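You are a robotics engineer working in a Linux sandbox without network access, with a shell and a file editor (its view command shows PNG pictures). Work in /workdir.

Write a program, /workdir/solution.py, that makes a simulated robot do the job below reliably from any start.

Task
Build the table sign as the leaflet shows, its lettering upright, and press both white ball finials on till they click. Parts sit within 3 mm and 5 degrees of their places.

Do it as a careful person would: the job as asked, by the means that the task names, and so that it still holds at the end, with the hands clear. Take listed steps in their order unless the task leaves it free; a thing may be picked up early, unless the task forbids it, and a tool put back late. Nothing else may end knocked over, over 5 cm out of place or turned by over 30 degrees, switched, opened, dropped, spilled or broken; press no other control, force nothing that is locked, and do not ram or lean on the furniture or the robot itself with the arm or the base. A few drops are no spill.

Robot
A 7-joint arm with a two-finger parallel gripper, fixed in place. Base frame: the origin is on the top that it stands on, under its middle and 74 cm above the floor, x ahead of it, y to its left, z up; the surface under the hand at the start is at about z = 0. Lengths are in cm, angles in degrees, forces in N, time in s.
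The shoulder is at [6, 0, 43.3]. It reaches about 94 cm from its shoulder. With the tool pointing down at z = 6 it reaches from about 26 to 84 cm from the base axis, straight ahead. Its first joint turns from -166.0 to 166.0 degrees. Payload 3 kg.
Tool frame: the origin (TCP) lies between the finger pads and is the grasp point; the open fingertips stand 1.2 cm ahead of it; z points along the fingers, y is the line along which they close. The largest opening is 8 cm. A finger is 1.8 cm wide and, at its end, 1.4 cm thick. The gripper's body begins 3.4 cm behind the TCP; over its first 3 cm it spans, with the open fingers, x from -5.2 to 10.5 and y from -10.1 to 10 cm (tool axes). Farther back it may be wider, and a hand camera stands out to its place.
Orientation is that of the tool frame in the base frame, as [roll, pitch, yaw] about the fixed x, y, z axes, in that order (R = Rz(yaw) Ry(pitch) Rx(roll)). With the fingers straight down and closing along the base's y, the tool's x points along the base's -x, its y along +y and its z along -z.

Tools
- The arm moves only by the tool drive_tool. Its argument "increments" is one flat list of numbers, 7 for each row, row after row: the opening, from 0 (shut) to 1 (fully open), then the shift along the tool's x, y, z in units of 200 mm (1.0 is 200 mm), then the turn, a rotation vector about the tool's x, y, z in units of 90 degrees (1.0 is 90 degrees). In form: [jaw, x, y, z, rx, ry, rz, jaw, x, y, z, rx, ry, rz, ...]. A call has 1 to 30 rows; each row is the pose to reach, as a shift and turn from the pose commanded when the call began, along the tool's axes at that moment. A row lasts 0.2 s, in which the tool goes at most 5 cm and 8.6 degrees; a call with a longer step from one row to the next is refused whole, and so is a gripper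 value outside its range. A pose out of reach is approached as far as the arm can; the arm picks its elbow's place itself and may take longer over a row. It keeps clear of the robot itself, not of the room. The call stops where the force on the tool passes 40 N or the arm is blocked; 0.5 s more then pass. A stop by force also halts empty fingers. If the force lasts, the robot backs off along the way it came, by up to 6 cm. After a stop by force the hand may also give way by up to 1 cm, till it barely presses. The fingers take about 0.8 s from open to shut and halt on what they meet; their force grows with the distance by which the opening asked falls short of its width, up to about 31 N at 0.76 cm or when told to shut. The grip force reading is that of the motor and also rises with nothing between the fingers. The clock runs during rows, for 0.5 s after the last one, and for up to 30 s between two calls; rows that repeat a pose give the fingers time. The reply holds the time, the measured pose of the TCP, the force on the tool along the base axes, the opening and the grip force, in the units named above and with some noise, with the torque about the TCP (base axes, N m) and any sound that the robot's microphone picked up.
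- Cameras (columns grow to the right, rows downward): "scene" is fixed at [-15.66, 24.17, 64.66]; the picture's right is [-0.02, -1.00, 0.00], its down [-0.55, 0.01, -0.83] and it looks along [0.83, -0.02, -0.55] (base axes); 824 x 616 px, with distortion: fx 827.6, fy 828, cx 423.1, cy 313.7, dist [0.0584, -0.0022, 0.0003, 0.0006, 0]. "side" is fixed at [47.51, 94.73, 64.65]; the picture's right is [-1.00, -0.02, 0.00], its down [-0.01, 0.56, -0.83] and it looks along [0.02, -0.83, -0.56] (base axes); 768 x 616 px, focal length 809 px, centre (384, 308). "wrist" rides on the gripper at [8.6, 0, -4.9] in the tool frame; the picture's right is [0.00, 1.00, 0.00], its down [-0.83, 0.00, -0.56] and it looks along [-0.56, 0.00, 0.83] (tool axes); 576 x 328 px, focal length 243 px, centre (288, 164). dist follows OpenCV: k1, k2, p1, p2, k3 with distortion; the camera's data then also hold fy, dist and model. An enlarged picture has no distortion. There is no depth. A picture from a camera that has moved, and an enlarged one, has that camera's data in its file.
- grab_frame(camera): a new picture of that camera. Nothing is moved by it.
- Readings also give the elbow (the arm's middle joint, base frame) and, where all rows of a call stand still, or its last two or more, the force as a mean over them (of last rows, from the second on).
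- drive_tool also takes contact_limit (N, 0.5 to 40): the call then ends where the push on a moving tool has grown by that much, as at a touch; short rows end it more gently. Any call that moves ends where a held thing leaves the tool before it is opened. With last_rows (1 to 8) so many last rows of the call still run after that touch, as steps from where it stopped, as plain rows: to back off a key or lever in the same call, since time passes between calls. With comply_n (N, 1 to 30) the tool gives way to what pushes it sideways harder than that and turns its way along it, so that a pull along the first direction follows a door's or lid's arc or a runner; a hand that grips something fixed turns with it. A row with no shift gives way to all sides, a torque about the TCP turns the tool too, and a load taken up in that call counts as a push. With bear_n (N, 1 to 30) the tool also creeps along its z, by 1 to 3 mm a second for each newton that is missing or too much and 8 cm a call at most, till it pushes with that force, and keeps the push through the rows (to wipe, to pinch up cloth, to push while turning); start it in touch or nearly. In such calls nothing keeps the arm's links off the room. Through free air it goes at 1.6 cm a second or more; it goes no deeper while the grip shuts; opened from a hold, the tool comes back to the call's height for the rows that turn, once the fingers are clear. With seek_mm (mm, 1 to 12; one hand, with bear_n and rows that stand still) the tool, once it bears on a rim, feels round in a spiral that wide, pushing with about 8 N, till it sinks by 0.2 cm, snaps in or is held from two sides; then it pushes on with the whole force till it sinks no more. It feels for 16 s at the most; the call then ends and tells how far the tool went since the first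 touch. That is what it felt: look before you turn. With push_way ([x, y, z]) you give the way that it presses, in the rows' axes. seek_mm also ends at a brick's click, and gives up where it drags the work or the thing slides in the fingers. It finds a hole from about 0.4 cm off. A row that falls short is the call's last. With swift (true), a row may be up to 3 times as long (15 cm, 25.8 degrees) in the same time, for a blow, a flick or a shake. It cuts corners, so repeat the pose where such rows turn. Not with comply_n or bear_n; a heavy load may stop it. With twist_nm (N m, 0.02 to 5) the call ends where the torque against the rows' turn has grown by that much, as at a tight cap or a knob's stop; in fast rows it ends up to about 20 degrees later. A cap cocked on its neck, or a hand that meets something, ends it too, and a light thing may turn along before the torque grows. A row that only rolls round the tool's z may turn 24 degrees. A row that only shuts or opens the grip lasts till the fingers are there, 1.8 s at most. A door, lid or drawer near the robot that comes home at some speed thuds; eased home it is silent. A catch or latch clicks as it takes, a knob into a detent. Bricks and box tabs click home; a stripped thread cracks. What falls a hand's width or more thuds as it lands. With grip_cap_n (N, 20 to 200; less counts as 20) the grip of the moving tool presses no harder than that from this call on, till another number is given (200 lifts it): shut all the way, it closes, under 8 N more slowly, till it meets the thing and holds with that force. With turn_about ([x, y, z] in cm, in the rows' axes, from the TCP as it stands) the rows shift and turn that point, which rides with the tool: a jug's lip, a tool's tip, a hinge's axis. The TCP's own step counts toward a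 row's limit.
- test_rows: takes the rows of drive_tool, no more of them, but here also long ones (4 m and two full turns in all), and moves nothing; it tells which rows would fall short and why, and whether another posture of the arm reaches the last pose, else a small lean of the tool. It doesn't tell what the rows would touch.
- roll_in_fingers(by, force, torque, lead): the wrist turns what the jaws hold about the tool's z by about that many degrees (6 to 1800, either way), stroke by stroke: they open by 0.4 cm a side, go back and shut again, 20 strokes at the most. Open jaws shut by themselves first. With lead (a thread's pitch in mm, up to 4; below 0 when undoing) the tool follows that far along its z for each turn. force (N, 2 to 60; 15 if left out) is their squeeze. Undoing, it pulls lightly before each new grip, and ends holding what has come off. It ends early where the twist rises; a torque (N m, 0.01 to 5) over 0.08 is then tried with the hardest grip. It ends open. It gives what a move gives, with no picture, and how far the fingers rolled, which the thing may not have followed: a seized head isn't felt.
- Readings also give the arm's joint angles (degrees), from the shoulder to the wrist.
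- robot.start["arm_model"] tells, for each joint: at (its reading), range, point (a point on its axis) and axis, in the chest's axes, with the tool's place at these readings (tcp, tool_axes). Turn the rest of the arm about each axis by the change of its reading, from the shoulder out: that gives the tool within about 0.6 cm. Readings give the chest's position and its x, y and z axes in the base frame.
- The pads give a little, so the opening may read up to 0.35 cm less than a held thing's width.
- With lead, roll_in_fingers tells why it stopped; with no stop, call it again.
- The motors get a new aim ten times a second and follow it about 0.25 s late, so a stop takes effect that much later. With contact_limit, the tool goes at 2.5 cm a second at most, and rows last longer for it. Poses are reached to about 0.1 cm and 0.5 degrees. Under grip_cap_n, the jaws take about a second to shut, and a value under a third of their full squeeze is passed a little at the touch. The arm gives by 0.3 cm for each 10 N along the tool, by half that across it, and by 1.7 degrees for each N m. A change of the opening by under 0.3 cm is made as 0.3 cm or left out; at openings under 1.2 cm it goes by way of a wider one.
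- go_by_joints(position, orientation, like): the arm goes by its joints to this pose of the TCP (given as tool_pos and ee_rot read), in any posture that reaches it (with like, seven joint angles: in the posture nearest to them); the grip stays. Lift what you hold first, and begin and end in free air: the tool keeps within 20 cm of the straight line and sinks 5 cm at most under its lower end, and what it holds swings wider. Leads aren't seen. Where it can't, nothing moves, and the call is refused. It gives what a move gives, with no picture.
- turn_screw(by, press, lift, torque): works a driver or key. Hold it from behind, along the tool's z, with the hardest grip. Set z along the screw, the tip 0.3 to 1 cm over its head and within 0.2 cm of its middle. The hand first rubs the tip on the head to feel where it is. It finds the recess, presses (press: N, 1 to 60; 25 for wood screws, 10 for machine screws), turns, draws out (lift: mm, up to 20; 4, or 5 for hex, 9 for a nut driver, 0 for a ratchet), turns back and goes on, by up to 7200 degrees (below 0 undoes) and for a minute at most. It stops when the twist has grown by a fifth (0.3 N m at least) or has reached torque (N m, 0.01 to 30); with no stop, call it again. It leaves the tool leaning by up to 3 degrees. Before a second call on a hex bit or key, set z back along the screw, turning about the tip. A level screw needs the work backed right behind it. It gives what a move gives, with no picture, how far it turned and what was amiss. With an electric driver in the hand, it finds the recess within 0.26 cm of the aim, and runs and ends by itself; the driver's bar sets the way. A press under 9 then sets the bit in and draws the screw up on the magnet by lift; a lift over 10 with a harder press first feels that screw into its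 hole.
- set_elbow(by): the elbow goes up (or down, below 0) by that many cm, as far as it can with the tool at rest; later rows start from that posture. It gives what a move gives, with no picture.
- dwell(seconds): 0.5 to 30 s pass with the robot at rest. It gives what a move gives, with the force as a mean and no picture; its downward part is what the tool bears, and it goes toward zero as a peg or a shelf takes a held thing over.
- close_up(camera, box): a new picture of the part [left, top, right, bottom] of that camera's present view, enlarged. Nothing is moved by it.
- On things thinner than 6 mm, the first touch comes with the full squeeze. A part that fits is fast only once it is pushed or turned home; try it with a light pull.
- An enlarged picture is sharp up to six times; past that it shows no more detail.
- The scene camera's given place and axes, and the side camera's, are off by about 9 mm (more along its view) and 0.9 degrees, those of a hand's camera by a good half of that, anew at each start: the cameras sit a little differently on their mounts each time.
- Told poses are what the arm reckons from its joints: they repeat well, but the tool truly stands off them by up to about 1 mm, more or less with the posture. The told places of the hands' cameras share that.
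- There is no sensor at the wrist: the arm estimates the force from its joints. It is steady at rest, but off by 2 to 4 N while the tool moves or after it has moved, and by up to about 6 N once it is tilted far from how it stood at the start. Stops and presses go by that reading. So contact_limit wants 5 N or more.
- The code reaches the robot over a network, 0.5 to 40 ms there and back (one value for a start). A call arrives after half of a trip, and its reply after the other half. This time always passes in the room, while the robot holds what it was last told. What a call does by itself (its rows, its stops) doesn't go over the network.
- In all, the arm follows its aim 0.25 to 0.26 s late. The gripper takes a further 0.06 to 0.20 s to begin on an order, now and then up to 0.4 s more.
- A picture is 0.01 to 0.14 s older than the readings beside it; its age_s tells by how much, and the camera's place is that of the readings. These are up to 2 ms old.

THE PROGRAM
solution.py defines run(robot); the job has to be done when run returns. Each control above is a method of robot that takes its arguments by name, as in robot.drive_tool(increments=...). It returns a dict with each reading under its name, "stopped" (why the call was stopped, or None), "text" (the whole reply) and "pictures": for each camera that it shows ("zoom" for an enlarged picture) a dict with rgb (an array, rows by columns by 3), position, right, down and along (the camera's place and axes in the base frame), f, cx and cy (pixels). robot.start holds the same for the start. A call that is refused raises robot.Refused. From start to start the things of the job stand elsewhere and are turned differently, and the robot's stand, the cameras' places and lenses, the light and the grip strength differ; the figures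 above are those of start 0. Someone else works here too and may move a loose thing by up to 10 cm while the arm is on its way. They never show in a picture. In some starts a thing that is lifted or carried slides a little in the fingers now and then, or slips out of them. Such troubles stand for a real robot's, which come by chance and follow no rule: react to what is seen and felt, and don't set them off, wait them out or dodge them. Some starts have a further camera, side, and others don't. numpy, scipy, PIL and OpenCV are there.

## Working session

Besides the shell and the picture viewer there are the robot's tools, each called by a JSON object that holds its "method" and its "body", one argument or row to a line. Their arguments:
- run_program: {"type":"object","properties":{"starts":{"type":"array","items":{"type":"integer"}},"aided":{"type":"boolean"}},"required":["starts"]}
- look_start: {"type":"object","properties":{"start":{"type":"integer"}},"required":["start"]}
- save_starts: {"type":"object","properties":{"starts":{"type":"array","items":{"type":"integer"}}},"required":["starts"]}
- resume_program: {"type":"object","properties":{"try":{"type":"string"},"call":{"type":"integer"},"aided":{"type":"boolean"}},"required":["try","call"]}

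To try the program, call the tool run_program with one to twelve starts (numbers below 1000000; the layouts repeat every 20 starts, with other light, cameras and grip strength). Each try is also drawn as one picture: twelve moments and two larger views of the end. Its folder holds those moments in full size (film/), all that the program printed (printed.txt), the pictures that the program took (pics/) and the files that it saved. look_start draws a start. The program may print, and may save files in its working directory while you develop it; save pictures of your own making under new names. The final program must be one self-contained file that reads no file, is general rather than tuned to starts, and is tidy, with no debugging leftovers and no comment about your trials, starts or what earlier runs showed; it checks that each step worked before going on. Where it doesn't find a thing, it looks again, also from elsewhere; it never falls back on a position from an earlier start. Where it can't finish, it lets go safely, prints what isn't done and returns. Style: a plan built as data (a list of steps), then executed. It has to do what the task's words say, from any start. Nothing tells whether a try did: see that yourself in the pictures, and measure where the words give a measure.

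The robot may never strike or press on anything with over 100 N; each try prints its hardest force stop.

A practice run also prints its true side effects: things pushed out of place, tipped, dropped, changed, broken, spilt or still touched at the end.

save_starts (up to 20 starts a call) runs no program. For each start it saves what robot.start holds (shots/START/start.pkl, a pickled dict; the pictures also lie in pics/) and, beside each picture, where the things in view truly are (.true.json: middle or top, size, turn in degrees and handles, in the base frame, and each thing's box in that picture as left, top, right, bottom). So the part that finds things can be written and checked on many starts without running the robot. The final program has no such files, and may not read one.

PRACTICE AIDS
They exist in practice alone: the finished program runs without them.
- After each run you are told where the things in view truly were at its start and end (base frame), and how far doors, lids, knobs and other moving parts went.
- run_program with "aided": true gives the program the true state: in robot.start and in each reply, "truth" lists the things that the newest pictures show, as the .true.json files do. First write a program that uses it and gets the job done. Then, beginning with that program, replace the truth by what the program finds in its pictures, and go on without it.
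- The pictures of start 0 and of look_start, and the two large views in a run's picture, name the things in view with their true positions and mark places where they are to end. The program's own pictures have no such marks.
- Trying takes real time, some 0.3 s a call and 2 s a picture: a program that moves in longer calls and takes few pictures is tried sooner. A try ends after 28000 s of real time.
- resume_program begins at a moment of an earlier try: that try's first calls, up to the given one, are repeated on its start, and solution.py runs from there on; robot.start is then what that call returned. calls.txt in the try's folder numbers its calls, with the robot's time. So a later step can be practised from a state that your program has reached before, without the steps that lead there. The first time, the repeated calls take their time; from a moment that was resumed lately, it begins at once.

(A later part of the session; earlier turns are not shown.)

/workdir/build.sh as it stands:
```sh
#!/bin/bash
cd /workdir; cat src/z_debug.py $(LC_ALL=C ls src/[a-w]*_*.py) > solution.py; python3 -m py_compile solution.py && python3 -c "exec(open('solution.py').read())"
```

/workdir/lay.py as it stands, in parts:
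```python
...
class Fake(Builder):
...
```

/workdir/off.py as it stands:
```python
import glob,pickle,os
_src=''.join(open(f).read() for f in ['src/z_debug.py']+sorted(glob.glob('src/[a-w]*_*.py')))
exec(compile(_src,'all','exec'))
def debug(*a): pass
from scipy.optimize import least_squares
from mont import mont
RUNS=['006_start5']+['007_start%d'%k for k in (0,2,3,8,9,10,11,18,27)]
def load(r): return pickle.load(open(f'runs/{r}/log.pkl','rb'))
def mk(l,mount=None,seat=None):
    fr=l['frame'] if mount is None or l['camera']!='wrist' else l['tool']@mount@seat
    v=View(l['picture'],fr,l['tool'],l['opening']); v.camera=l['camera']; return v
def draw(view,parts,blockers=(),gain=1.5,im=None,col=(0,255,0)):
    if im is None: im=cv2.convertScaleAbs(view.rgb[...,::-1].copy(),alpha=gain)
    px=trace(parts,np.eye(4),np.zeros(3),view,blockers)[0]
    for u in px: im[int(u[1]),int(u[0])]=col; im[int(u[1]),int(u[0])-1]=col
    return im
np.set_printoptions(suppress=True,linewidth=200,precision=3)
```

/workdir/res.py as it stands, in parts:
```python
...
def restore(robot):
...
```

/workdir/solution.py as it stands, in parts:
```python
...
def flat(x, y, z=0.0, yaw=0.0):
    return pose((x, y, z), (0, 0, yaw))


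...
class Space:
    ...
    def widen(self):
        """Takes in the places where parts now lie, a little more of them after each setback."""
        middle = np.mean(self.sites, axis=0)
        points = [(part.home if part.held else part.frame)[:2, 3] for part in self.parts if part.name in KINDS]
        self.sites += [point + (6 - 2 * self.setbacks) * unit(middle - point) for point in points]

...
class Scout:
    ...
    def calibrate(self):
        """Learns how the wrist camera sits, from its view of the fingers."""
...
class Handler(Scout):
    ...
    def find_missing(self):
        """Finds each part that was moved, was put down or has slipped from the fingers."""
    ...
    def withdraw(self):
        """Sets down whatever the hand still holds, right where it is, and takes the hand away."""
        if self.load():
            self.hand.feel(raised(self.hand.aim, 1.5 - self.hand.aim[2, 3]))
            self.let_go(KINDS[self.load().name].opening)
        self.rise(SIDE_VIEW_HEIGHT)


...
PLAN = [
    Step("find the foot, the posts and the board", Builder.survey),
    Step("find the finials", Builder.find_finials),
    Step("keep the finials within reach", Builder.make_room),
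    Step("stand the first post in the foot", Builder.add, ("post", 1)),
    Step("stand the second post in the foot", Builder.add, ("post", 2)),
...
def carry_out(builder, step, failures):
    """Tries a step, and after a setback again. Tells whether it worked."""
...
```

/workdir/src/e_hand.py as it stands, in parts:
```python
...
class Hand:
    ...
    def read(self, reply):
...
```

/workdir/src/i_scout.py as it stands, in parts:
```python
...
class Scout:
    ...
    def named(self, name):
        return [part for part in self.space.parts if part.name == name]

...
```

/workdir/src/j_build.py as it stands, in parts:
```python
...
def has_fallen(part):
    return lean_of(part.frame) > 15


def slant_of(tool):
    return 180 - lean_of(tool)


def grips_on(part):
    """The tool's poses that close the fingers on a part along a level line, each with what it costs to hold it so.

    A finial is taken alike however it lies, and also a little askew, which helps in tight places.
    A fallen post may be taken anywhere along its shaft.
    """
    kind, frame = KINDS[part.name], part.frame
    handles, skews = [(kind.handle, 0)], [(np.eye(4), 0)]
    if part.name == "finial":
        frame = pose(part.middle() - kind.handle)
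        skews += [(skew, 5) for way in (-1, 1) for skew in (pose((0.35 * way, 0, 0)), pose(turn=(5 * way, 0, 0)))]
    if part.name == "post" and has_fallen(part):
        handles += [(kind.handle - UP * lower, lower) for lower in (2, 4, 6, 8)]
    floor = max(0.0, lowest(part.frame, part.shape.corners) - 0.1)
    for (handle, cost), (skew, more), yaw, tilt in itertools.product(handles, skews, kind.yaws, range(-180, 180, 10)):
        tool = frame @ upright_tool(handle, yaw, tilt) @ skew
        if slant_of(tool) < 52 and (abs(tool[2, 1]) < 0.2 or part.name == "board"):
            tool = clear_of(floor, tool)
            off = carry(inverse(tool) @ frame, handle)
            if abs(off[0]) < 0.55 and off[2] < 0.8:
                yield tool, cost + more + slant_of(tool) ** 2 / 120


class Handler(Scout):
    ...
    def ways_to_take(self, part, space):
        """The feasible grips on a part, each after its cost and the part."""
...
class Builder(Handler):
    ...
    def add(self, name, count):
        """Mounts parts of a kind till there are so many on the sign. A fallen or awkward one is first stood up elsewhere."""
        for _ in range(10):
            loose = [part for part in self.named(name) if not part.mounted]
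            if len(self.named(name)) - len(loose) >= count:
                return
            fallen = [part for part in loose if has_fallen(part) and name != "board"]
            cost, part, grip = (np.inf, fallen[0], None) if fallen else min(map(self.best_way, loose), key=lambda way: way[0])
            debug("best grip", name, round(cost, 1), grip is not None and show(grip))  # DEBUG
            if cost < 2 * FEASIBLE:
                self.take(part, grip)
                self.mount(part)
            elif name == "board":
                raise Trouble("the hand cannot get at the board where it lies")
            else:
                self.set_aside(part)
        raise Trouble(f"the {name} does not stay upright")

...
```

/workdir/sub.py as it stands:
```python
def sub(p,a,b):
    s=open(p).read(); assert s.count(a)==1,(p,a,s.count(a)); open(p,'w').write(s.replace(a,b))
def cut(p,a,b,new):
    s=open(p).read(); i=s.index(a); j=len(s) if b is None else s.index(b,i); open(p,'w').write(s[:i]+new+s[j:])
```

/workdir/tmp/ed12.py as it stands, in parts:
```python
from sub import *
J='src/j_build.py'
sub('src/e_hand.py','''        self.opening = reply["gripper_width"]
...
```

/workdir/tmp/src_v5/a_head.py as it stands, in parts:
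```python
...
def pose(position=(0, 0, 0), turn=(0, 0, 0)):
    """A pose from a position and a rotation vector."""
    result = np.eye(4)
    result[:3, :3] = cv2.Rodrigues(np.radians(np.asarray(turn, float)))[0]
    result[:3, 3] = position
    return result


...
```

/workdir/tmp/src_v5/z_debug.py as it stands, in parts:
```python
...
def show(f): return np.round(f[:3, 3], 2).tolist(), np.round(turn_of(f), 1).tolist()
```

View /workdir/runs/039_start538/film.png

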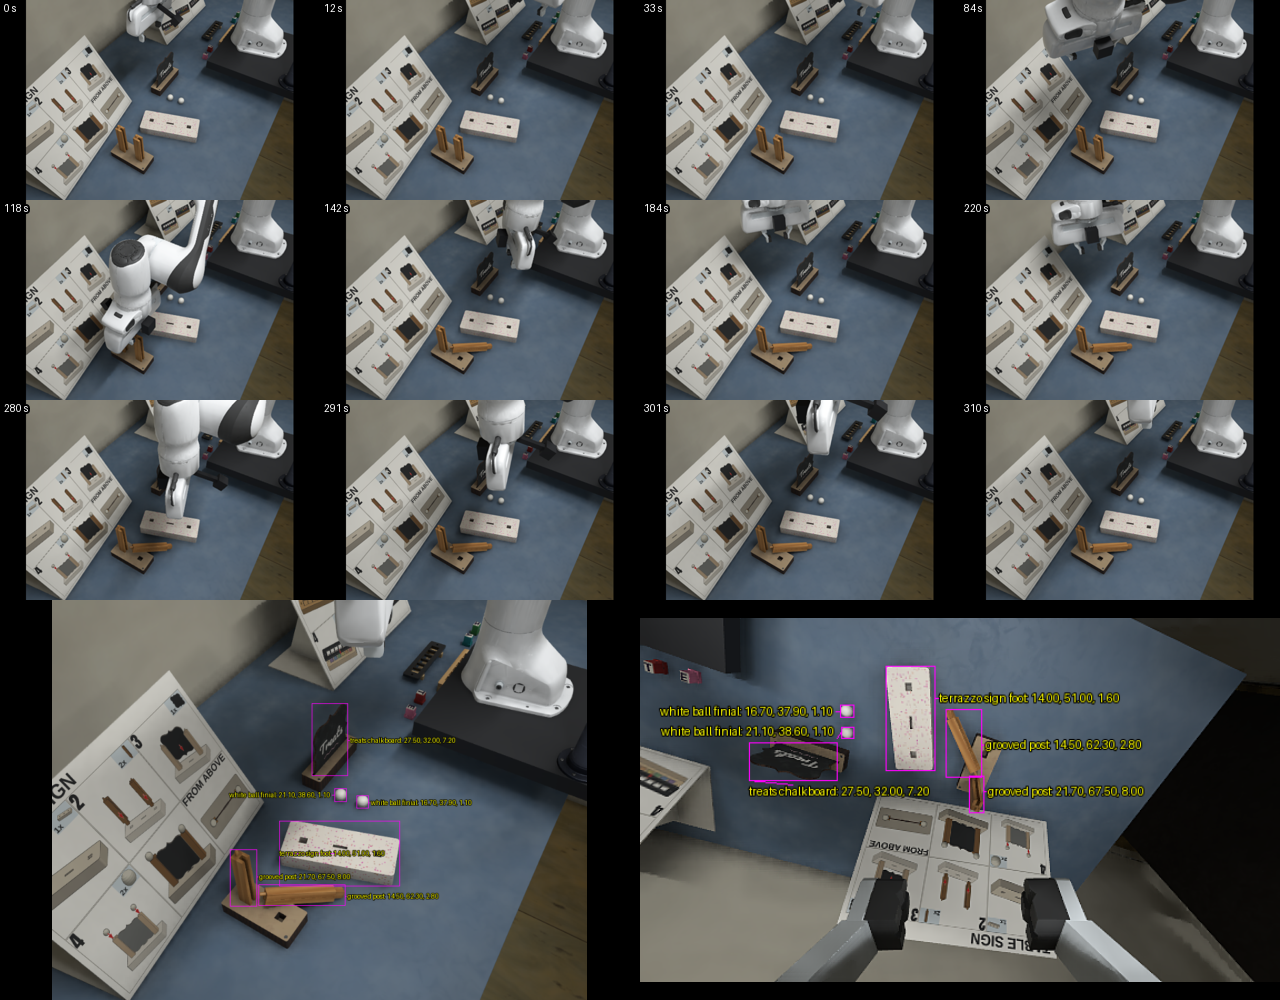

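```bash
cd /workdir && cat src/h_space.py lay.py
```

```text
# ---------------------------------------------------------------- finding room for the arm

HOVER = 6.0


def upright_tool(position, yaw, tilt=0.0):
    """Fingers down, the camera toward yaw; a tilt swings the fingers toward the camera's side."""
    return flat(*position, yaw) @ pose(turn=(180, 0, 0)) @ pose(turn=(0, tilt, 0))


def between(stops, step):
    """Postures from the first stop through all others, at most step degrees apart."""
    stops = np.array(stops, float)
    return np.vstack([np.linspace(a, b, int(np.abs(b - a).max() / step) + 2)[1:] for a, b in zip(stops, stops[1:])])


def balls_of(part):
    """A held part as balls in the tool frame."""
    points = part.shape.points[::max(1, len(part.shape.points) // 60)]
    return np.c_[carry(part.frame, points), np.full(len(points), 0.3)]


class Space:
    """Knows what stands where, and how much room a posture leaves."""

    MARGIN = 17.0

    def __init__(self, arm):
        self.arm = arm
        self.parts = [Part("plinth", PLINTH, np.eye(4)), Part("mast", MAST, np.eye(4))]
        self.sites = []
        self.random, self.setbacks = np.random.default_rng(0), 0

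    def standing(self):
        return [part for part in self.parts if not part.held]

    def fence(self):
        """The arm stays near the robot and the places of the job: walls may stand beyond."""
        ring = lathe([(self.MARGIN, 0)])[:, :2]
        sites = np.vstack([self.arm.base[:2] + 0.7 * ring, *self.sites])
        return ConvexHull((sites[:, None] + ring).reshape(-1, 2)).equations

    def widen(self):
        """Takes in the places where parts now lie, a little more of them after each setback."""
        middle = np.mean(self.sites, axis=0)
        points = [(part.home if part.held else part.frame)[:2, 3] for part in self.parts if part.name in KINDS]
        self.sites += [point + (6 - 2 * self.setbacks) * unit(middle - point) for point in points]

    def room(self, joints, opening, target=None, load=None):
        """The least gap in each posture. The fingers may touch the target."""
        tools, points, axes = self.arm.chain(joints)
        balls = hand_balls(opening) if load is None else np.vstack([hand_balls(opening), balls_of(load)])
        centres = np.einsum("nij,bj->nbi", tools[:, :3, :3], balls[:, :3]) + tools[:, None, :3, 3]
        forearm = [(0, 0), (0.25, 0), (0.5, 0), (0, 6), (0.2, 5)]
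        links = [points[:, 4] + share * (points[:, 3] - points[:, 4]) + bow * axes[:, 5] for share, bow in forearm]
        links.append(tools[:, :3, 3] - 22 * tools[:, :3, 2])
        centres = np.concatenate([centres, np.stack(links, axis=1)], axis=1)
        radii = np.r_[balls[:, 3], np.full(len(links), 7.0)]
        bulky = np.r_[(balls[:, 2] < -4) & (balls[:, 3] > 1), np.ones(len(links), bool)]
        fence = self.fence()
        gaps = np.minimum(centres[..., 2], -(centres[..., :2] @ fence[:, :2].T + fence[:, 2]).max(-1)) - radii
        if target is not None:
            gaps[:, ~bulky] = np.inf
        for part in self.standing():
            local = carry(inverse(part.frame), centres)
            near = (norm(local - part.shape.middle) - radii < part.shape.radius + 4) & (bulky | (part is not target))
            gaps[near] = np.minimum(gaps[near], part.shape.distance(local[near]) - (near * radii)[near])
        return gaps.min(1)

    def descent(self, tool):
        """The poses on the way down to a low pose."""
        above = raised(tool, HOVER)
        return [*self.arm.lifts(above, above[2, 3] + 14)[1::-1], above, tool]

    def chance(self, count):
        """Small random costs after setbacks, so that a way that failed is not chosen again and again."""
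        return self.random.uniform(0, 3 * self.setbacks, count)

    def costs(self, tools, opening, target=None):
        """A cost for each way of doing something, given as a short run of tool poses. After setbacks, tighter ones count."""
        total, joints = np.zeros(len(tools)), None
        for poses in np.swapaxes(tools, 0, 1):
            joints, miss = self.arm.solve(poses, joints)
            cost = self.arm.strain(joints, miss)
            fine = cost < 1000
            gap = self.room(joints[fine], opening, target) if fine.any() else np.zeros(0)
            cost[fine] += 8 * np.maximum(1 - gap / 3, 0) ** 2 + np.where(gap < 0.25 - 0.07 * self.setbacks, 500, 0)
            total = np.maximum(total, cost)
        return total + self.chance(len(total))

    def hidden(self, cameras, point, target=None):
        """From which of the camera poses other things hide the point."""
        others = [part for part in self.standing() if part is not target]
        return blocked(point, np.array(cameras)[:, :3, 3], others)

    def ascent(self, joints, tool, height):
        """Postures that take the tool up to the height."""
        lifts = self.arm.lifts(tool, height)
        return [joints, *(self.arm.solve(lifts, joints)[0] if lifts else ())]

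    def chord(self, one, two):
        """Postures between two others that keep the tool on a straight line."""
        joints = np.linspace(one, two, 5)
        tools = self.arm.chain(joints)[0]
        tools[:, :3, 3] = np.linspace(tools[0, :3, 3], tools[-1, :3, 3], 5)
        return list(self.arm.solve(tools, joints)[0][1:-1])

    def route(self, start, tool, goal, opening, load):
        """Postures that lead from start over everything in between, and those that then lead down to the goal."""
        end, _ = self.arm.solve([goal])
        hang = 1.5 if load is None else max(1.5, tool[2, 3] - lowest(load.at(tool), load.shape.corners))
        near = norm(goal[:2, 3] - tool[:2, 3]) < 4 and np.abs(end[0] - start).max() < 60
        best = None
        for level, straight in itertools.product(([0] if near else []) + [20, 25, 30, 36], (False, True)):
            out, back = self.ascent(start, tool, level + hang), self.ascent(end[0], goal, level + hang)
            stops = out + (self.chord(out[-1], back[-1]) if straight else [])
            gaps = self.room(np.vstack([start, between(stops + back[::-1], 2)]), opening, load=load)
            lack = min(2.5, gaps[0] - 0.3, gaps[-1] - 0.3) - gaps.min()
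            if best is None or lack < best[0]:
                best = lack, gaps.min(), (stops + back[-1:], back[-1:] + back[::-1])
            if lack <= 0:
                break
        debug("route level", level, "lack %.1f gap %.1f" % best[:2], end.round().tolist())  # DEBUG
        return best[2] if best[0] <= 0 or best[1] >= 0.5 else None


def thinned(path):
    """Keeps as few poses of a dense path as the rows allow, closer together at both ends."""
    lengths = [max(norm(m[:3, 3]) / 3.6, norm(turn_of(m)) / 6.8) for m in map(lambda a, b: inverse(a) @ b, path, path[1:])]
    marks = np.r_[0, np.cumsum(lengths) + 1e-6 * np.arange(1, len(path))]
    count = int(np.ceil(marks[-1])) + 2
    speeds = np.minimum(1, 0.4 * np.minimum(np.arange(1, count + 1), np.arange(count, 0, -1)))
    poses = []
    for index in np.interp(np.cumsum(speeds) / speeds.sum() * marks[-1], marks, np.arange(len(path))):
        k = min(int(index), len(path) - 2)
        move = inverse(path[k]) @ path[k + 1]
        poses.append(path[k] @ pose(move[:3, 3] * (index - k), turn_of(move) * (index - k)))
    return poses
exec(open('off.py').read())
import re,ast
def parse(d):
    parts={}; L=[]; balls=[]; sites=[]
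    for l in open(d+'/debug.txt'):
        if l.startswith('===== keep'): break
        m=re.match(r"fit (\[.*?\])  q ([\d.]+) .* -> (\(.*\)) n(\d+)",l)
        if not m: continue
        n=ast.literal_eval(m[1])[0]; q=float(m[2]); f=pose(*ast.literal_eval(m[3]))
        if n in('foot','rack','easel') and q>=0.7 and n not in parts: parts[n]=f
        if n=='leaflet' and q>=0.55 and all(norm((f-g)[:2,3])>20 for g in L): L.append(f)
        if n=='finial' and q>=0.7: balls.append(f)
    return parts,L,balls[:2]
class Fake(Builder):
    def __init__(self,d):
        s=pickle.load(open('shots/0/start.pkl','rb'))
        self.arm=Arm(s); self.space=Space(self.arm); self.missing=[]
        class E: pass
        self.eyes=E(); self.eyes.seat=inverse(Hand.__new__(Hand).__class__ and (lambda h:(h.read(s),h.tool)[1])(type('H',(Hand,),dict(__init__=lambda x:setattr(x,'clicks',0)))()))@camera_pose(s['pictures']['wrist'])
        parts,L,balls=parse(d)
        for n,f in parts.items():
            self.space.parts+=[Part(a,b,f@c) for a,b,c in GROUPS[n]]; self.space.sites.append(f[:2,3])
        self.space.parts+=[Part('leaflet',LEAFLET,f) for f in L]+[Part('finial',BALL,f) for f in balls]
        self.space.sites+=[f[:2,3] for f in balls]
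        self.bearing=heading(parts['foot'][:3,3]-self.arm.base)
        for a in (0,-28,28): self.vantage(self.bearing+a,38)
LAY={k%20:d for d in sorted(glob.glob('runs/018_start*')+glob.glob('runs/021_start*')+glob.glob('runs/02[89]_start*')) for k in [int(d.split('start')[1])] if '===== keep' in open(d+'/debug.txt').read()}
```

```bash
cd /workdir && sed -n 1,105p runs/039_start538/debug.txt | cut -c1-200 | grep -v "^fit" | tail -60
```

```text
   t 47.5 p [17.8, 62.95, 42.12] F [1.3, -2.5, 0.3] w 8.01 q [84, 22, 2, 89, -21, 79, -58] 
   t 48.6 p [17.71, 62.9, 41.94] F [0.1, -1.0, 1.4] w 8.01 q [84, 23, 2, 89, -21, 80, -58] 
   t 49.6 p [17.71, 62.9, 41.95] F [0.2, -1.0, 1.5] w 8.01 q [84, 23, 2, 89, -21, 80, -58] 
   t 50.3 p [17.71, 62.9, 41.94] F [0.2, -0.9, 1.4] w 8.01 q [84, 23, 2, 89, -21, 80, -58] 
   t 51.3 p [17.71, 62.9, 41.94] F [0.2, -1.0, 1.5] w 8.01 q [84, 23, 2, 89, -21, 80, -58] 
===== find the finials [('foot', [14.0, 51.0, 1.6], 19.0, 0), ('post', [15.3, 67.5, 8.0], 0.0, 0), ('post', [21.7, 67.5, 8.0], 0.0, 0), ('board', [27.5, 32.0, 7.2], -90.0, 0), ('inial', [16.7, 37.9, 1
spot finial ([20.99, 38.48, 0.0], [0.0, 0.0, 0.0]) 0.8
spot finial ([16.49, 37.73, 0.0], [0.0, 0.0, 0.0]) 0.8
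===== keep the finials within reach [('foot', [14.0, 51.0, 1.6], 19.0, 0), ('post', [15.3, 67.5, 8.0], 0.0, 0), ('post', [21.7, 67.5, 8.0], 0.0, 0), ('board', [27.5, 32.0, 7.2], -90.0, 0), ('inial', [
room for ball ([21.16, 38.53, -0.0], [-0.0, -0.0, -0.0]) 13.792963609865094 7.221847392561636
room for ball ([16.75, 37.82, -0.0], [-0.0, -0.0, 0.0]) 7.690535865159922 6.146818144680109
===== stand the first post in the foot [('foot', [14.0, 51.0, 1.6], 19.0, 0), ('post', [15.3, 67.5, 8.0], 0.0, 0), ('post', [21.7, 67.5, 8.0], 0.0, 0), ('board', [27.5, 32.0, 7.2], -90.0, 0), ('inial'
best grip post 4.0 ([0.0, 0.0, 12.1], [180.0, 0.0, 0.0])
   t 105.5 p [17.76, 62.79, 41.97] F [-0.5, -1.0, 0.9] w 4.2 q [84, 22, 2, 90, -21, 79, -58] 
route level 20 lack -0.6 gap 3.1 [[82.0, 41.0, 0.0, 96.0, -0.0, 43.0, -98.0]]
   t 107.8 p [15.32, 67.26, 21.62] F [-0.5, -2.2, -0.4] w 4.2 q [72, 38, 11, 97, -9, 46, -92] 
   t 108.8 p [15.33, 67.3, 21.58] F [-0.2, -1.4, -0.2] w 4.2 q [72, 38, 11, 97, -9, 46, -92] 
   t 109.9 p [15.39, 67.19, 18.8] F [1.6, -0.9, 1.0] w 4.2 q [73, 41, 11, 96, -10, 44, -92] 
   t 110.9 p [15.39, 67.17, 18.82] F [2.1, -0.9, 1.0] w 4.2 q [73, 41, 11, 96, -10, 44, -92] 
   t 111.7 p [15.32, 67.27, 18.85] F [2.3, -1.0, 0.9] w 4.2 q [73, 41, 11, 96, -10, 44, -92] 
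   t 112.7 p [15.31, 67.27, 18.84] F [2.3, -0.9, 0.9] w 4.2 q [73, 41, 11, 96, -10, 44, -92] 
   t 118.1 p [15.37, 67.37, 16.72] F [-0.6, -1.0, -0.1] w 4.2 q [73, 44, 11, 96, -11, 42, -91] 
   t 120.3 p [15.43, 67.33, 12.68] F [-0.7, 0.1, -0.6] w 4.2 q [74, 48, 9, 94, -10, 38, -92] 
   t 121.3 p [15.39, 67.36, 12.71] F [-0.9, 0.1, -0.8] w 4.2 q [74, 48, 9, 94, -10, 38, -92] 
   t 122.0 p [15.42, 67.35, 12.7] F [-1.0, 0.5, -1.1] w 4.2 q [75, 48, 8, 94, -10, 38, -92] 
   t 123.7 p [15.31, 67.35, 12.72] F [-0.8, 1.1, -0.8] w 1.76 q [75, 48, 8, 94, -10, 38, -92] 
   t 125.2 p [15.32, 67.37, 17.73] F [-1.0, 0.1, -2.0] w 1.76 q [74, 42, 10, 96, -10, 43, -92] 
   t 126.3 p [15.3, 67.38, 17.74] F [-1.0, 0.3, -2.0] w 1.76 q [74, 42, 10, 96, -10, 43, -92] 
TRUTH [('post', [15.3, 67.5, 13.0], 0.0, 1), ('post', [21.7, 67.5, 8.0], 0.0, 0)]
route level 20 lack -0.3 gap 2.7 [[75.0, 8.0, -0.0, 126.0, -1.0, 46.0, -124.0]]
   t 130.1 p [19.96, 54.35, 32.21] F [-0.1, -1.3, 0.9] w 0.0 q [62, 10, 14, 123, -4, 46, -119] ['heard: thud', 'stopped in row 10: the held thing left the tool; the commanded pose is now the measured 
   t 131.1 p [19.97, 54.34, 32.21] F [0.2, -0.6, 1.5] w 0.0 q [62, 10, 14, 123, -4, 46, -119] 
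TROUBLE the post is not in the fingers [('foot', [14.0, 51.0, 1.6], 19.0, 0), ('post', [14.5, 62.3, 2.8], -90.0, 74), ('post', [21.7, 67.5, 8.0], 0.0, 0), ('board', [27.5, 32.0, 7.2], -90.0, 0), ('ini
   t 131.9 p [19.92, 54.32, 33.25] F [0.8, -2.1, -1.3] w 0.0 q [62, 9, 14, 123, -4, 48, -119] 
   t 132.6 p [19.95, 54.34, 34.33] F [-0.7, -0.4, -0.5] w 0.0 q [62, 8, 14, 122, -4, 49, -119] 
   t 133.3 p [19.95, 54.35, 35.2] F [0.3, -0.8, -0.5] w 0.0 q [62, 7, 14, 122, -3, 50, -120] 
   t 134.3 p [19.95, 54.35, 35.19] F [0.2, -0.8, -0.5] w 0.0 q [62, 7, 14, 122, -3, 50, -120] 
   t 136.1 p [19.95, 54.35, 35.18] F [0.3, -0.7, -0.5] w 4.18 q [62, 7, 14, 122, -3, 50, -120] 
route level 20 lack -7.3 gap 9.8 [[85.0, -5.0, -0.0, 148.0, -8.0, 33.0, 51.0]]
   t 142.0 p [10.89, 45.06, 30.07] F [-0.6, -1.2, -0.6] w 4.18 q [64, -6, 21, 148, -4, 33, 49] 
   t 143.0 p [10.89, 45.05, 30.06] F [-0.6, -1.3, -0.7] w 4.18 q [64, -6, 21, 148, -4, 33, 48] 
   t 144.1 p [10.89, 45.04, 30.05] F [-0.9, -1.2, -1.0] w 4.18 q [64, -6, 20, 148, -4, 33, 48] 
   t 145.1 p [10.9, 45.04, 30.05] F [-0.8, -1.2, -1.0] w 4.18 q [64, -6, 20, 148, -4, 33, 48] 
   t 145.9 p [10.91, 45.07, 29.9] F [-0.8, -2.0, -0.4] w 4.18 q [64, -6, 21, 148, -4, 33, 48] 
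   t 146.9 p [10.91, 45.07, 29.91] F [-0.9, -2.0, -0.4] w 4.18 q [64, -6, 21, 148, -4, 33, 48] 
route level 20 lack -2.6 gap 5.1 [[76.0, 32.0, -0.0, 91.0, -0.0, 63.0, -184.0]]
   t 152.6 p [18.96, 61.04, 31.11] F [-0.6, -2.2, -1.6] w 4.18 q [55, 24, 25, 106, -11, 56, -115] 
   t 155.1 p [22.55, 65.12, 30.04] F [0.1, -0.7, -0.3] w 4.18 q [51, 36, 31, 90, -20, 65, -173] 
   t 156.1 p [22.53, 65.11, 30.0] F [0.4, -0.7, -0.5] w 4.18 q [51, 36, 31, 90, -19, 65, -173] 
   t 157.2 p [22.49, 65.13, 30.02] F [1.1, -1.2, 0.0] w 4.18 q [51, 36, 30, 90, -20, 65, -173] 
   t 158.3 p [22.48, 65.13, 30.03] F [1.1, -1.3, 0.0] w 4.18 q [51, 36, 30, 90, -20, 65, -173] 
   t 159.0 p [22.48, 65.13, 30.02] F [1.0, -1.3, 0.0] w 4.18 q [51, 36, 30, 90, -20, 65, -173] 
   t 160.0 p [22.48, 65.13, 30.03] F [1.0, -1.3, 0.0] w 4.18 q [51, 36, 30, 90, -20, 65, -173] 
route level 20 lack -0.8 gap 3.3 [[61.0, 4.0, 0.0, 135.0, 9.0, 40.0, -86.0]]
   t 164.6 p [29.7, 45.02, 30.05] F [0.3, 0.4, -0.1] w 4.18 q [42, 4, 19, 136, 7, 39, -84] 
   t 165.7 p [29.67, 45.04, 30.04] F [0.2, 0.3, -0.1] w 4.18 q [42, 4, 19, 136, 7, 40, -84] 
   t 166.8 p [29.76, 45.08, 29.91] F [-0.8, 0.1, 0.6] w 4.18 q [42, 4, 19, 135, 7, 40, -84] 
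   t 167.8 p [29.76, 45.09, 29.92] F [-0.9, 0.0, 0.6] w 4.18 q [42, 4, 19, 135, 7, 40, -84] 
   t 168.5 p [29.74, 45.11, 30.07] F [-1.5, -0.7, 0.2] w 4.18 q [42, 4, 19, 135, 7, 40, -84] 
   t 169.5 p [29.73, 45.09, 30.05] F [-1.5, -0.8, 0.2] w 4.18 q [42, 4, 19, 135, 7, 40, -84] 
```

```bash
cd /workdir && cat > tmp/t538.py <<'E'
exec(open('lay.py').read())
b=Fake('runs/039_start538')
f=pose([9.58,57.25,0.67],[-83.8,-22.6,-100.3])
print(f.round(2))
posts=b.named('post'); p=min(posts,key=lambda p:p.frame[0,3]); p.frame=f
print(len(list(grips_on(p))), len(b.ways_to_take(p,b.space)))
E
python3 tmp/t538.py
```

```text
[[-0.01  0.74  0.68  9.58]
 [-0.38 -0.63  0.68 57.25]
 [ 0.93 -0.25  0.28  0.67]
 [ 0.    0.    0.    1.  ]]
0 0
```

```bash
cd /workdir && cat > tmp/ed13.py <<'E'
from sub import sub
p='src/j_build.py'
sub(p,'''        if slant_of(tool) < 52 and (abs(tool[2, 1]) < 0.2 or part.name == "board"):''','''        if slant_of(tool) < 52:''')
sub(p,'''"""The tool's poses that close the fingers on a part along a level line, each with what it costs to hold it so.''','''"""The tool's poses that close the fingers squarely on a part, each with what it costs to hold it so.''')
sub(p,'''            fallen = [part for part in loose if has_fallen(part) and name != "board"]
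''','''            fallen = [part for part in loose if name != "board" and has_fallen(part) and self.ways_to_take(part, self.space)]
''')
E
PYTHONPATH=. python3 tmp/ed13.py && ./build.sh && cat >> tmp/t538.py <<'E'
for w in sorted(b.ways_to_take(p,b.space),key=lambda w:w[0])[:5]: print(round(w[0],1), show(w[2]))
E
python3 tmp/t538.py; grep -n "row 10" runs/039_start538/calls.txt | head; sed -n 1,60p runs/039_start538/calls.txt | cut -c1-100 | tail -22
```

```text
[[-0.01  0.74  0.68  9.58]
 [-0.38 -0.63  0.68 57.25]
 [ 0.93 -0.25  0.28  0.67]
 [ 0.    0.    0.    1.  ]]
100 1
21.3 ([-0.0, 0.0, 10.1], [127.3, -0.0, -127.3])
39 83.6 s grab_frame
40 102.9 s grab_frame
41 105.5 s drive_tool
42 107.8 s drive_tool
43 108.8 s dwell
44 109.9 s drive_tool
45 110.9 s dwell
46 111.7 s drive_tool
47 112.7 s dwell
48 112.7 s close_up
49 112.7 s close_up
50 118.1 s drive_tool
51 120.3 s drive_tool
52 121.3 s dwell
53 122.0 s drive_tool
54 123.7 s drive_tool
55 125.2 s drive_tool
56 126.3 s dwell
57 126.3 s close_up
58 126.3 s close_up
59 126.3 s close_up
60 127.4 s grab_frame
```

```bash
cd /workdir && cat res.py; cat src/g_eyes.py src/i_scout.py
```

```text
"""res.py RUN tail.py : builds a solution that restores the builder's state of that run"""
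import sys,pickle,base64,zlib,os,numpy as np
run=sys.argv[1]
st=pickle.load(open(f'runs/{run}/state.pkl','rb'))
k=int(run.split('start')[1])
s=pickle.load(open('shots/0/start.pkl','rb'))
st['start']={a:s[a] for a in ('arm_model','chest axes','chest position')}
os.system('./build.sh')
with open('solution.py','a') as f:
    f.write('\nimport pickle,base64\nSTATE=pickle.loads(base64.b64decode(%r))\n'%base64.b64encode(pickle.dumps(st)))
    f.write('''
SH=dict(plinth=PLINTH,mast=MAST,foot=FOOT,rack=RACK,easel=EASEL,post=POST,board=BOARD,finial=BALL,leaflet=LEAFLET)
def restore(robot):
    start_debug(robot)
    robot.start.update(STATE['start'])
    robot.start['pictures']={c:robot.grab_frame(camera=c)['pictures'][c] for c in ('wrist','scene')}
    b=Builder(robot)
    def mkp(n,f,m,h):
        p=Part(n,SH[n],f); p.mounted,p.home=m,h; return p
    b.space.parts=[mkp(*p) for p in STATE['parts']]; b.missing=[mkp(*p) for p in STATE['missing']]
    b.space.sites=list(STATE['sites']); b.eyes.mount=STATE['mount']; b.eyes.seat=STATE['seat']; b.bearing=STATE['bearing']
    b.hand.set_opening(8)
    b.overviews=list(itertools.islice(b.tour(),2))
    return b
''')
    f.write(open(sys.argv[2]).read())


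# ---------------------------------------------------------------- the cameras

class Eyes:
    """Takes pictures. mount is what the wrist camera truly sits off its told place, in the tool frame."""

    def __init__(self, robot, hand):
        self.robot, self.hand = robot, hand
        self.first = robot.start["pictures"]
        self.seat = inverse(hand.tool) @ camera_pose(self.first["wrist"])
        self.mount = np.eye(4)

    def view(self, camera, picture, tool=None):
        frame = camera_pose(picture)
        if camera == "wrist":
            tool = frame @ inverse(self.seat) if tool is None else tool
            frame = tool @ self.mount @ self.seat
        view = View(picture, frame, self.hand.tool if tool is None else tool, self.hand.opening)
        view.camera, view.picture = camera, picture  # DEBUG
        return view

    def expected(self, camera="wrist", tool=None):
        """The view that the camera has now, or would have from the given tool pose, without a new picture."""
        return self.view(camera, self.first[camera], self.hand.tool if tool is None else tool)

    def whole(self, camera="wrist"):
        return logged(self.view(camera, self.robot.grab_frame(camera=camera)["pictures"][camera]))

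    def close(self, points, slack, camera="wrist"):
        """An enlarged picture of the points and slack cm around them, or None where they are out of view."""
        wide = self.expected(camera)
        pixels = wide.project(points)
        inside = wide.shows(pixels)
        if not inside.any():
            return None
        pad = slack * wide.focus[0] / norm(points[inside] - wide.eye).mean()
        pixels = np.clip(pixels, 0, wide.size)
        low, high = pixels.min(0) - pad, pixels.max(0) + pad
        half = wide.size / 2 * np.clip(((high - low) / wide.size).max(), 1 / 6, 0.95)
        middle = np.clip((low + high) / 2, half, wide.size - half)
        window = np.r_[middle - half, middle + half].astype(int).tolist()
        return logged(self.view(camera, self.robot.close_up(camera=camera, box=window)["pictures"]["zoom"]))


# ---------------------------------------------------------------- getting about and looking

SURVEY_HEIGHT, SIDE_VIEW_HEIGHT = 42.0, 34.0
FEASIBLE = 100.0
"""Costs below this are within the arm's reach and keep clear of everything."""


def on_table(shift, turn):
    """The spread of a thing that stands level at a known height."""
    return shift, shift, 0.02, 0.01, 0.01, turn


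class Scout:
    """Moves the arm about in free air, and finds and measures things."""

    def __init__(self, robot):
        self.hand, self.arm = Hand(robot), Arm(robot.start)
        self.eyes, self.space = Eyes(robot, self.hand), Space(self.arm)
        self.space.sites.append(self.hand.tool[:2, 3])
        self.bearing = heading(self.hand.tool[:3, 3] - self.arm.base)
        self.overviews, self.missing = [], []

    def named(self, name):
        return [part for part in self.space.parts if part.name == name]

    def load(self):
        return next((part for part in self.space.parts if part.held), None)

    def sign(self):
        return self.named("foot") + [part for part in self.space.parts if part.mounted]

    def lose(self, part):
        """Notes that a part has to be looked for, near where it was last thought to be."""
        part.frame, part.held, part.mounted = part.at(self.hand.tool), False, False
        self.space.parts.remove(part)
        self.missing.append(part)

    def check_grip(self):
        part = self.load()
        if part and self.hand.opening < BOARD_THICKNESS / 2:
            self.lose(part)
            raise Trouble(f"the {part.name} is not in the fingers")

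    def rise(self, height):
        for frame in self.arm.lifts(self.hand.aim, height):
            self.hand.go(frame)
        self.hand.rest()

    def follow(self, stops):
        """Drives the tool along the way that postures give it. Tells whether it got to the end."""
        return self.hand.drive(thinned([self.hand.aim, *self.arm.chain(between(stops, 1))[0]]))

    def swing(self, stops):
        """Goes through postures by the joints. Tells whether the arm got to the last one."""
        postures = between(stops, 30)
        return all(map(self.hand.swing, self.arm.chain(postures)[0], postures))

    def unfold(self):
        """Brings the elbow on top, which the planned postures count on.

        An arm that is hooked round the stand's mast backs off it, and gets past it by standing up straight.
        """
        hand = self.hand
        self.rise(SURVEY_HEIGHT)
        home = self.vantage(self.bearing, 38)
        end = self.arm.solve([home])[0][0]
        if hand.swing(home, end):
            return
        if MAST.distance(hand.aim[:3, 3]) < 20:
            hand.go(shifted(hand.aim, (MAST.middle + (-10, 20, 0) - hand.aim[:3, 3]) * (1, 1, 0)))
        turn, lean, twist = hand.joints[:3]
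        tall = [(*upper, 0, 20, 0) for upper in ((turn, lean, twist, 45), (turn, -5, twist, 15), (end[0], -5, 0, 15))]
        if not self.swing([hand.joints, *tall, end]):
            raise Trouble("the arm cannot get its elbow on top")

    def strays(self, joints):
        return np.abs(self.hand.joints - joints).max() > 35

    def arrived(self, there):
        """Lets the arm come to rest after a move, and checks that it met nothing and lost nothing."""
        stopped = self.hand.stopped
        self.hand.rest()
        self.check_grip()
        if stopped and "force" in stopped:
            raise Trouble("the arm met something on its way")
        return there

    def travel(self, goal):
        """Goes to the goal through free air: by the joints where the arm would not keep to the planned posture."""
        hand = self.hand
        by_joints = self.strays(self.arm.solve([hand.aim])[0][0])
        for tried in range(3):
            route = self.space.route(hand.joints, hand.aim, goal, hand.opening, self.load())
            if route:
                across, down = route
                by_joints and debug("BY JOINTS", hand.joints.round(), across[-1].round())  # DEBUG
                there = self.swing(across) if by_joints else self.follow(across)
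                if self.arrived(there) and not self.strays(across[-1]) and self.arrived(self.follow(down)):
                    hand.go(goal)
                    return hand.rest()
            if tried < 2 and (by_joints or not route):
                self.unfold()
            by_joints = True
        raise Trouble("there is no free way for the arm")

    def visit(self, goal):
        """Goes to a pose that is only one of several to look from. Tells whether the arm got there."""
        try:
            self.travel(goal)
        except Trouble:
            return False
        return True

    def pictures(self, part, *spots, slack=0.7):
        """Enlarged pictures of some spots on a part, or of all of it."""
        frame = part.at(self.hand.tool)
        TAG[0] = part.name + ("-held" if part.held else "")  # DEBUG
        views = [self.eyes.close(carry(frame, spot), slack) for spot in spots or [part.shape.corners]]
        return [view for view in views if view]

    def compare(self, parts, views, spread, search=True):
        others = [part for part in self.space.parts if part not in parts] + fingers(self.hand.opening)
        match = fit(parts, views, spread, others, (0, 0, 0.4) if parts[0].held else parts[0].middle(), search)
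        search and debug("fit", [p.name for p in parts], "held" * parts[0].held, "q %.2f" % match.quality, np.round((match.change @ parts[0].frame - parts[0].frame)[:3, 3], 2), np.round(turn_of(match.change), 1), "->", show((self.hand.tool if parts[0].held else np.eye(4)) @ match.change @ parts[0].frame), "n%d L%d" % (match.count, len(LOG)))  # DEBUG
        return match

    def measure(self, parts, views, spread, least=0.6):
        """Moves the parts to where the views show them. Tells whether they do show them."""
        match = self.compare(parts, views, spread)
        if match.quality >= least:
            for part in parts:
                part.frame = match.change @ part.frame
        return match.quality >= least

    def calibrate(self):
        """Learns how the wrist camera sits, from its view of the fingers."""
        hand, eyes = self.hand, self.eyes
        hand.set_opening(MAX_OPENING)
        eyes.mount = np.eye(4)
        views = [view for finger in fingers(hand.opening) for view in self.pictures(finger, finger.shape.solids[0], slack=0.5)]
        match = fit(fingers(hand.opening, FINGER_LINES), views, (0.6, 0.4, 0.6, 0.5, 0.5, 0.5), (), eyes.seat[:3, 3])
        debug("mount q", match.quality)  # DEBUG
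        eyes.mount = inverse(match.change)
        return match.quality > 0.8

    def vantage(self, bearing, radius, turn=0, tilt=10):
        """A high pose from which the wrist camera looks outward over the table."""
        bearing = np.clip(bearing, -112, 112)
        outward = flat(0, 0, 0, bearing)[:3, 0]
        self.space.sites.append((self.arm.base + (radius - 4) * outward)[:2])
        return upright_tool(self.arm.base + radius * outward + UP * SURVEY_HEIGHT, bearing + 180 + turn, tilt)

    def overhead(self, point, turn=0):
        """A high pose from which the wrist camera looks down at a point."""
        way = point[:2] - self.arm.base[:2]
        return self.vantage(heading(way), np.clip(norm(way) - 4, 30, 64), turn, 22)

    def tour(self, near=None):
        """Moves from one vantage to the next and yields the view from each."""
        def stops():
            if near is not None:
                yield from (self.overhead(near, turn) for turn in (0, 80, -80))
            yield from (self.vantage(self.bearing + aside, 38, -aside / 2) for aside in (0, -28, 28))
            for part in self.named("rack") + self.named("easel") + self.named("foot"):
                yield from (self.overhead(part.middle(), turn) for turn in (70, -70))
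            yield from (self.vantage(self.bearing + aside, 34) for aside in (-60, 60, -100, 100))

        for goal in stops():
            if self.space.costs([[goal]], self.hand.opening)[0] < FEASIBLE and self.visit(goal):
                TAG[0] = "wide"  # DEBUG
                yield self.eyes.whole()

    def around(self, point, take):
        """Aims the camera at a point from three sides, and returns the views that take gives there."""
        yaws, tilts = np.array(list(itertools.product(range(0, 360, 20), (-6, 6, 20)))).T
        tools = []
        for yaw, tilt in zip(yaws, tilts):
            camera = upright_tool((0, 0, 0), yaw, tilt) @ self.eyes.seat
            eye = point + camera[:3, 2] * (SIDE_VIEW_HEIGHT - point[2]) / camera[2, 2]
            tools.append(upright_tool(eye - camera[:3, 3], yaw, tilt))
        costs = self.space.costs([[tool] for tool in tools], self.hand.opening) + tilts / 3
        costs += 40 * self.space.hidden([tool @ self.eyes.seat for tool in tools], point)
        views = []
        while len(views) < 3 and costs.min() < FEASIBLE:
            best = costs.argmin()
            if self.visit(tools[best]):
                TAG[0] = "around"  # DEBUG
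                views.append(take())
                costs += 30 * np.maximum(1 - np.abs(wrap(yaws - yaws[best])) / 110, 0)
            costs[best] = np.inf
        return views

    def spots(self, name, view, least, moved=()):
        """The likeliest places of a thing in a view, leaving out those where something else is known to be."""
        others = [part for part in self.space.standing() if part not in moved]
        found = spot(PATTERNS[name], [view], self.arm.base, 92)
        for frame, score in itertools.islice(found, 8):
            top = carry(frame, UP[None] * PATTERNS[name].outlines[0][0])
            if score > least and not any(part.hides(view.eye, top, 0)[0] for part in others):
                debug("spot", name, show(frame), round(score, 2))  # DEBUG
                yield frame

    def sightings(self, name, view, least):
        """Yields what looks like a thing in the view from where the hand stands, and also in an enlarged picture."""
        for frame in itertools.islice(self.spots(name, view, 0.62 if name == "finial" else 0.45), 3):
            parts = [Part(label, shape, frame @ place) for label, shape, place in GROUPS[name]]
            points = np.vstack([carry(part.frame, part.shape.corners) for part in parts])
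            if view.shows(view.project(points)).mean() > 0.6:
                views = [self.eyes.close(points, 1.5)]
                if self.measure(parts, views, on_table(0.4, 0.01 if name == "finial" else 2.5), least):
                    yield parts, views

    def recognise(self, name, view):
        """Takes note of one more thing of a kind, if the view shows one."""
        for parts, views in self.sightings(name, view, 0.7):
            self.space.parts += parts
            self.space.sites.append(parts[0].middle()[:2])
            for post in parts[1:] if name == "rack" else ():
                self.check_groove(post, views)
            return True
        return False

    def check_groove(self, post, views):
        """Turns the post round if the views fit that better. Tells whether it did."""
        ways = [post.frame, post.frame @ flat(0, 0, 0, 180)]
        qualities = []
        for post.frame in ways:
            qualities.append(self.compare([post], views, on_table(0.1, 0.5)).quality)
        turned = qualities[1] > qualities[0]
        post.frame = ways[int(turned)]
        return turned

    def find_leaflets(self, views):
        for frame, _ in itertools.islice(spot(PATTERNS["leaflet"], views, self.arm.base, 115), 4):
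            leaflet = Part("leaflet", LEAFLET, frame)
            match = self.compare([leaflet], views, on_table(1.2, 2))
            leaflet.frame = match.change @ frame
            new = all(norm((leaflet.frame - other.frame)[:2, 3]) > 20 for other in self.named("leaflet"))
            if new and match.quality >= 0.55 and match.count > 30:
                self.space.parts.append(leaflet)

    def survey(self):
        """Finds the foot, both stands with what they hold, and the leaflets."""
        scene = self.eyes.whole("scene")
        sight = scene.eye - scene.frame[:3, 2] * scene.eye[2] / scene.frame[2, 2]
        foot = next(self.spots("foot", scene, 0.58), pose(sight))
        self.bearing = heading(foot[:3, 3] - self.arm.base)
        self.unfold()
        self.overviews, unseen = [], ["fingers"]
        for view in self.tour():
            if not self.overviews:
                if not self.calibrate():
                    continue
                view = self.eyes.whole()
            self.overviews.append(view)
            unseen = [name for name in ("foot", "rack", "easel") if not (self.named(name) or self.recognise(name, view))]
            if len(self.overviews) >= 3 and not unseen:
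                self.find_leaflets(self.overviews)
                if self.named("leaflet") or len(self.overviews) > 6:
                    return
        raise Trouble(f"the {' and the '.join(unseen or ['leaflet'])} could not be seen")

    def find_finials(self):
        for view in itertools.chain([self.eyes.whole()], self.tour()):
            self.overviews.append(view)
            while len(self.named("finial")) < 2 and self.recognise("finial", view):
                pass
            if len(self.named("finial")) == 2:
                return
        raise Trouble("not both finials could be seen")

    def find_sign(self):
        """Finds the foot, with all that it carries, after it was moved."""
        sign = self.sign()
        old = [part.frame for part in sign]
        for view in self.tour(sign[0].middle()):
            for frame in itertools.islice(self.spots("foot", view, 0.4, sign), 2):
                if frame[:3, 0] @ old[0][:3, 0] < 0:
                    frame = frame @ flat(0, 0, 0, 180)
                for part, was in zip(sign, old):
                    part.frame = frame @ inverse(old[0]) @ was
                if self.measure(sign, self.pictures(sign[0], slack=2), on_table(0.4, 2.5), 0.7):
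                    return self.space.sites.append(frame[:2, 3])
                for part, was in zip(sign, old):
                    part.frame = was
        raise Trouble("the foot could not be found again")

    def table_tint(self):
        """The tint of the table, from where it shows close round the foot and the stands."""
        steps = np.arange(-10, 11, 2.0)
        points = np.vstack([carry(self.named(name)[0].frame, box(steps, steps, [0])) for name in ("foot", "rack", "easel")])
        tints = [view.tint_at(points[None])[0][~blocked(view.eye, points, self.space.standing())] for view in self.overviews]
        return np.nanmedian(np.concatenate(tints))

    def leads(self, part, likely):
        """Yields sets of guesses at the pose of a missing part, each set about one place: the likely poses first."""
        near = part.middle()
        yield from ([frame] for frame in likely if norm((carry(frame, part.shape.middle) - near)[:2]) < 5)
        if part.name == "finial":
            for view in self.tour(near):
                middles = [parts[0].middle() for parts, _ in self.sightings("finial", view, 0.45)]
                yield from map(ball_guesses, middles)
        else:
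            for aside in (np.zeros(3), *lathe([(18, 0)])[::6]):
                middle = near * (1, 1, 0) + aside + 3 * UP
                views = self.around(middle, self.eyes.whole)
                if len(views) > 1 and part.name == "post":
                    yield from itertools.starmap(post_guesses, fallen_posts(views, middle))
                elif len(views) > 1:
                    yield from ([frame] for frame in fallen_boards(views, middle, self.table_tint()))

    def register(self, parts, views):
        """Takes out each view's small error of aim, so that all show the parts where they are thought to be."""
        middle = np.mean([part.middle() for part in parts], axis=0)
        for view in views:
            change = self.compare(parts, [view], on_table(0.3, 0.01)).change
            view.centre = view.centre + view.project(carry(change, middle)) - view.project(middle)

    def examine(self, part, guesses):
        """Looks at a place from three sides, and gives the part the pose that explains most of the edges there."""
        def rate(guess, spread, search):
            match = self.compare([guess], views, spread, search)
            guess.frame = match.change @ guess.frame
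            return (match.quality - 0.45) * match.count, match.quality

        guesses = [Part(part.name, part.shape, frame) for frame in guesses]
        points = np.vstack([carry(guess.frame, part.shape.corners) for guess in guesses])
        views = self.around(guesses[0].middle(), lambda: self.eyes.close(points, 1.5))
        if part.name == "finial":
            self.register(guesses[:1], views)
            guesses.sort(key=lambda guess: rate(guess, (0.06, 0.06, 0.06, 6, 6, 6), False))
        else:
            guesses.sort(key=lambda guess: rate(guess, (1, 1, 1, 5, 5, 8), True))
        ratings = {}
        for guess in guesses[-3:]:
            self.register([guess], views)
            ratings[guess] = rate(guess, (0.05, 0.05, 0.05, 3, 3, 3), True)
        best = max(ratings, key=ratings.get)
        debug("EXAMINED", part.name, "q %.2f" % ratings[best][1], best.middle().round(2), "lean %.0f" % lean_of(best.frame), [(round(lean_of(g.frame)), round(r[0])) for g, r in ratings.items()], truth(part.name))  # DEBUG
        found = ratings[best][1] >= (0.55 if part.name == "board" else 0.7)
        if found:
            part.frame = by_lettering(best.frame, views, self.space.standing()) if part.name == "board" else best.frame
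        return found
```

{"method": "run_program", "body": {
  "starts": [538],
  "aided": true
}}

```text
start 538: the program ran to its end; ended at 472 s after 347 calls; force stops 0; side effects: none; picture: runs/040_start538/film.png
truly, at the start (base frame, cm): terrazzo sign foot middle [14.0, 51.0, 1.6], turned 19.0 degrees; grooved post middle [15.3, 67.5, 8.0], turned 0.0 degrees; grooved post middle [21.7, 67.5, 8.0], turned 0.0 degrees; treats chalkboard middle [27.5, 32.0, 7.2], turned -90.0 degrees; white ball finial middle [16.7, 37.9, 1.1], turned -175.0 degrees; white ball finial middle [21.1, 38.6, 1.1], turned 81.0 degrees; leaflet middle [39.5, 69.9, 13.3], turned -82.0 degrees; pink letter block middle [20.3, 9.0, 1.5], turned -90.0 degrees; yellow letter block middle [13.5, 9.5, 1.5], turned 0.0 degrees
truly, at the end (base frame, cm): terrazzo sign foot middle [14.0, 51.0, 1.6], turned 19.0 degrees; grooved post middle [7.7, 48.8, 8.7], turned -161.0 degrees; grooved post middle [20.3, 53.2, 8.7], turned 18.0 degrees; treats chalkboard middle [14.0, 51.0, 9.2], turned -161.0 degrees; white ball finial middle [7.2, 48.6, 16.1], turned 175.0 degrees; white ball finial middle [20.8, 53.3, 16.1], turned -54.0 degrees; leaflet middle [39.5, 69.9, 13.3], turned -82.0 degrees
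The sign is built.
```

```bash
cd /workdir; for d in runs/02[89]_* runs/03[689]_*; do n=$(grep -c "left the tool" $d/debug.txt); [ $n -gt 0 ] && echo $d $n $(grep -o "the [a-z]* is not in the fingers" $d/printed.txt | tr '\n' ';') $(tail -1 $d/printed.txt | cut -c1-40); done; ls -d runs/02[89]_* runs/03[689]_* | wc -l
```

```text
runs/029_start222 1 the finial is not in the fingers; Not done: put the second finial on; have
runs/029_start225 3 the post is not in the fingers;the post is not in the fingers; The sign is built.
runs/036_start222 1 Not done: stand the second post in the f
runs/036_start432 3 the post is not in the fingers;the finial is not in the fingers;the finial is not in the fingers; The sign is built.
runs/036_start500 2 the post is not in the fingers;the board is not in the fingers; Not done: slide the board down the groov
runs/036_start506 1 the finial is not in the fingers;the finial is not in the fingers; The sign is built.
runs/036_start511 2 the finial is not in the fingers;the finial is not in the fingers; The sign is built.
runs/038_start536 3 the post is not in the fingers;the post is not in the fingers; Not done: stand the second post in the f
runs/039_start506 1 The sign is built.
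runs/039_start538 1 the post is not in the fingers; Not done: stand the first post in the fo
54
```

```bash
cd /workdir && sed -n 60,70p runs/039_start538/calls.txt && cat > tmp/mkstate.py <<'E'
import sys
exec(open('lay.py').read())
d=sys.argv[1]
b=Fake(d)
posts=b.named('post'); p=min(posts,key=lambda p:p.frame[0,3]); b.space.parts.remove(p)
p.frame=flat(19.9,54.3,20)
pk=lambda p:(p.name,p.frame,p.mounted,p.home)
pickle.dump(dict(parts=[pk(x) for x in b.space.parts],missing=[pk(p)],sites=b.space.sites,mount=np.eye(4),seat=b.eyes.seat,bearing=b.bearing),open(d+'/state.pkl','wb'))
E
python3 tmp/mkstate.py runs/039_start538 && cat > tmp/tail538.py <<'E'
def run(robot):
    b=restore(robot); b.calibrate()
    b.space.widen(); b.find_missing(); b.space.widen()
    for step in PLAN[3:5]:
        print(step.goal, carry_out(b, step, (Trouble, robot.Refused)))
    b.withdraw()
E
python3 res.py 039_start538 tmp/tail538.py && tail -5 solution.py
```

```text
60 127.4 s grab_frame
61 130.1 s drive_tool
62 131.1 s dwell
63 131.1 s grab_frame
64 131.1 s grab_frame
65 131.9 s drive_tool
66 132.6 s drive_tool
67 133.3 s drive_tool
68 134.3 s dwell
69 136.1 s drive_tool
70 142.0 s drive_tool
    b=restore(robot); b.calibrate()
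    b.space.widen(); b.find_missing(); b.space.widen()
    for step in PLAN[3:5]:
        print(step.goal, carry_out(b, step, (Trouble, robot.Refused)))
    b.withdraw()
```

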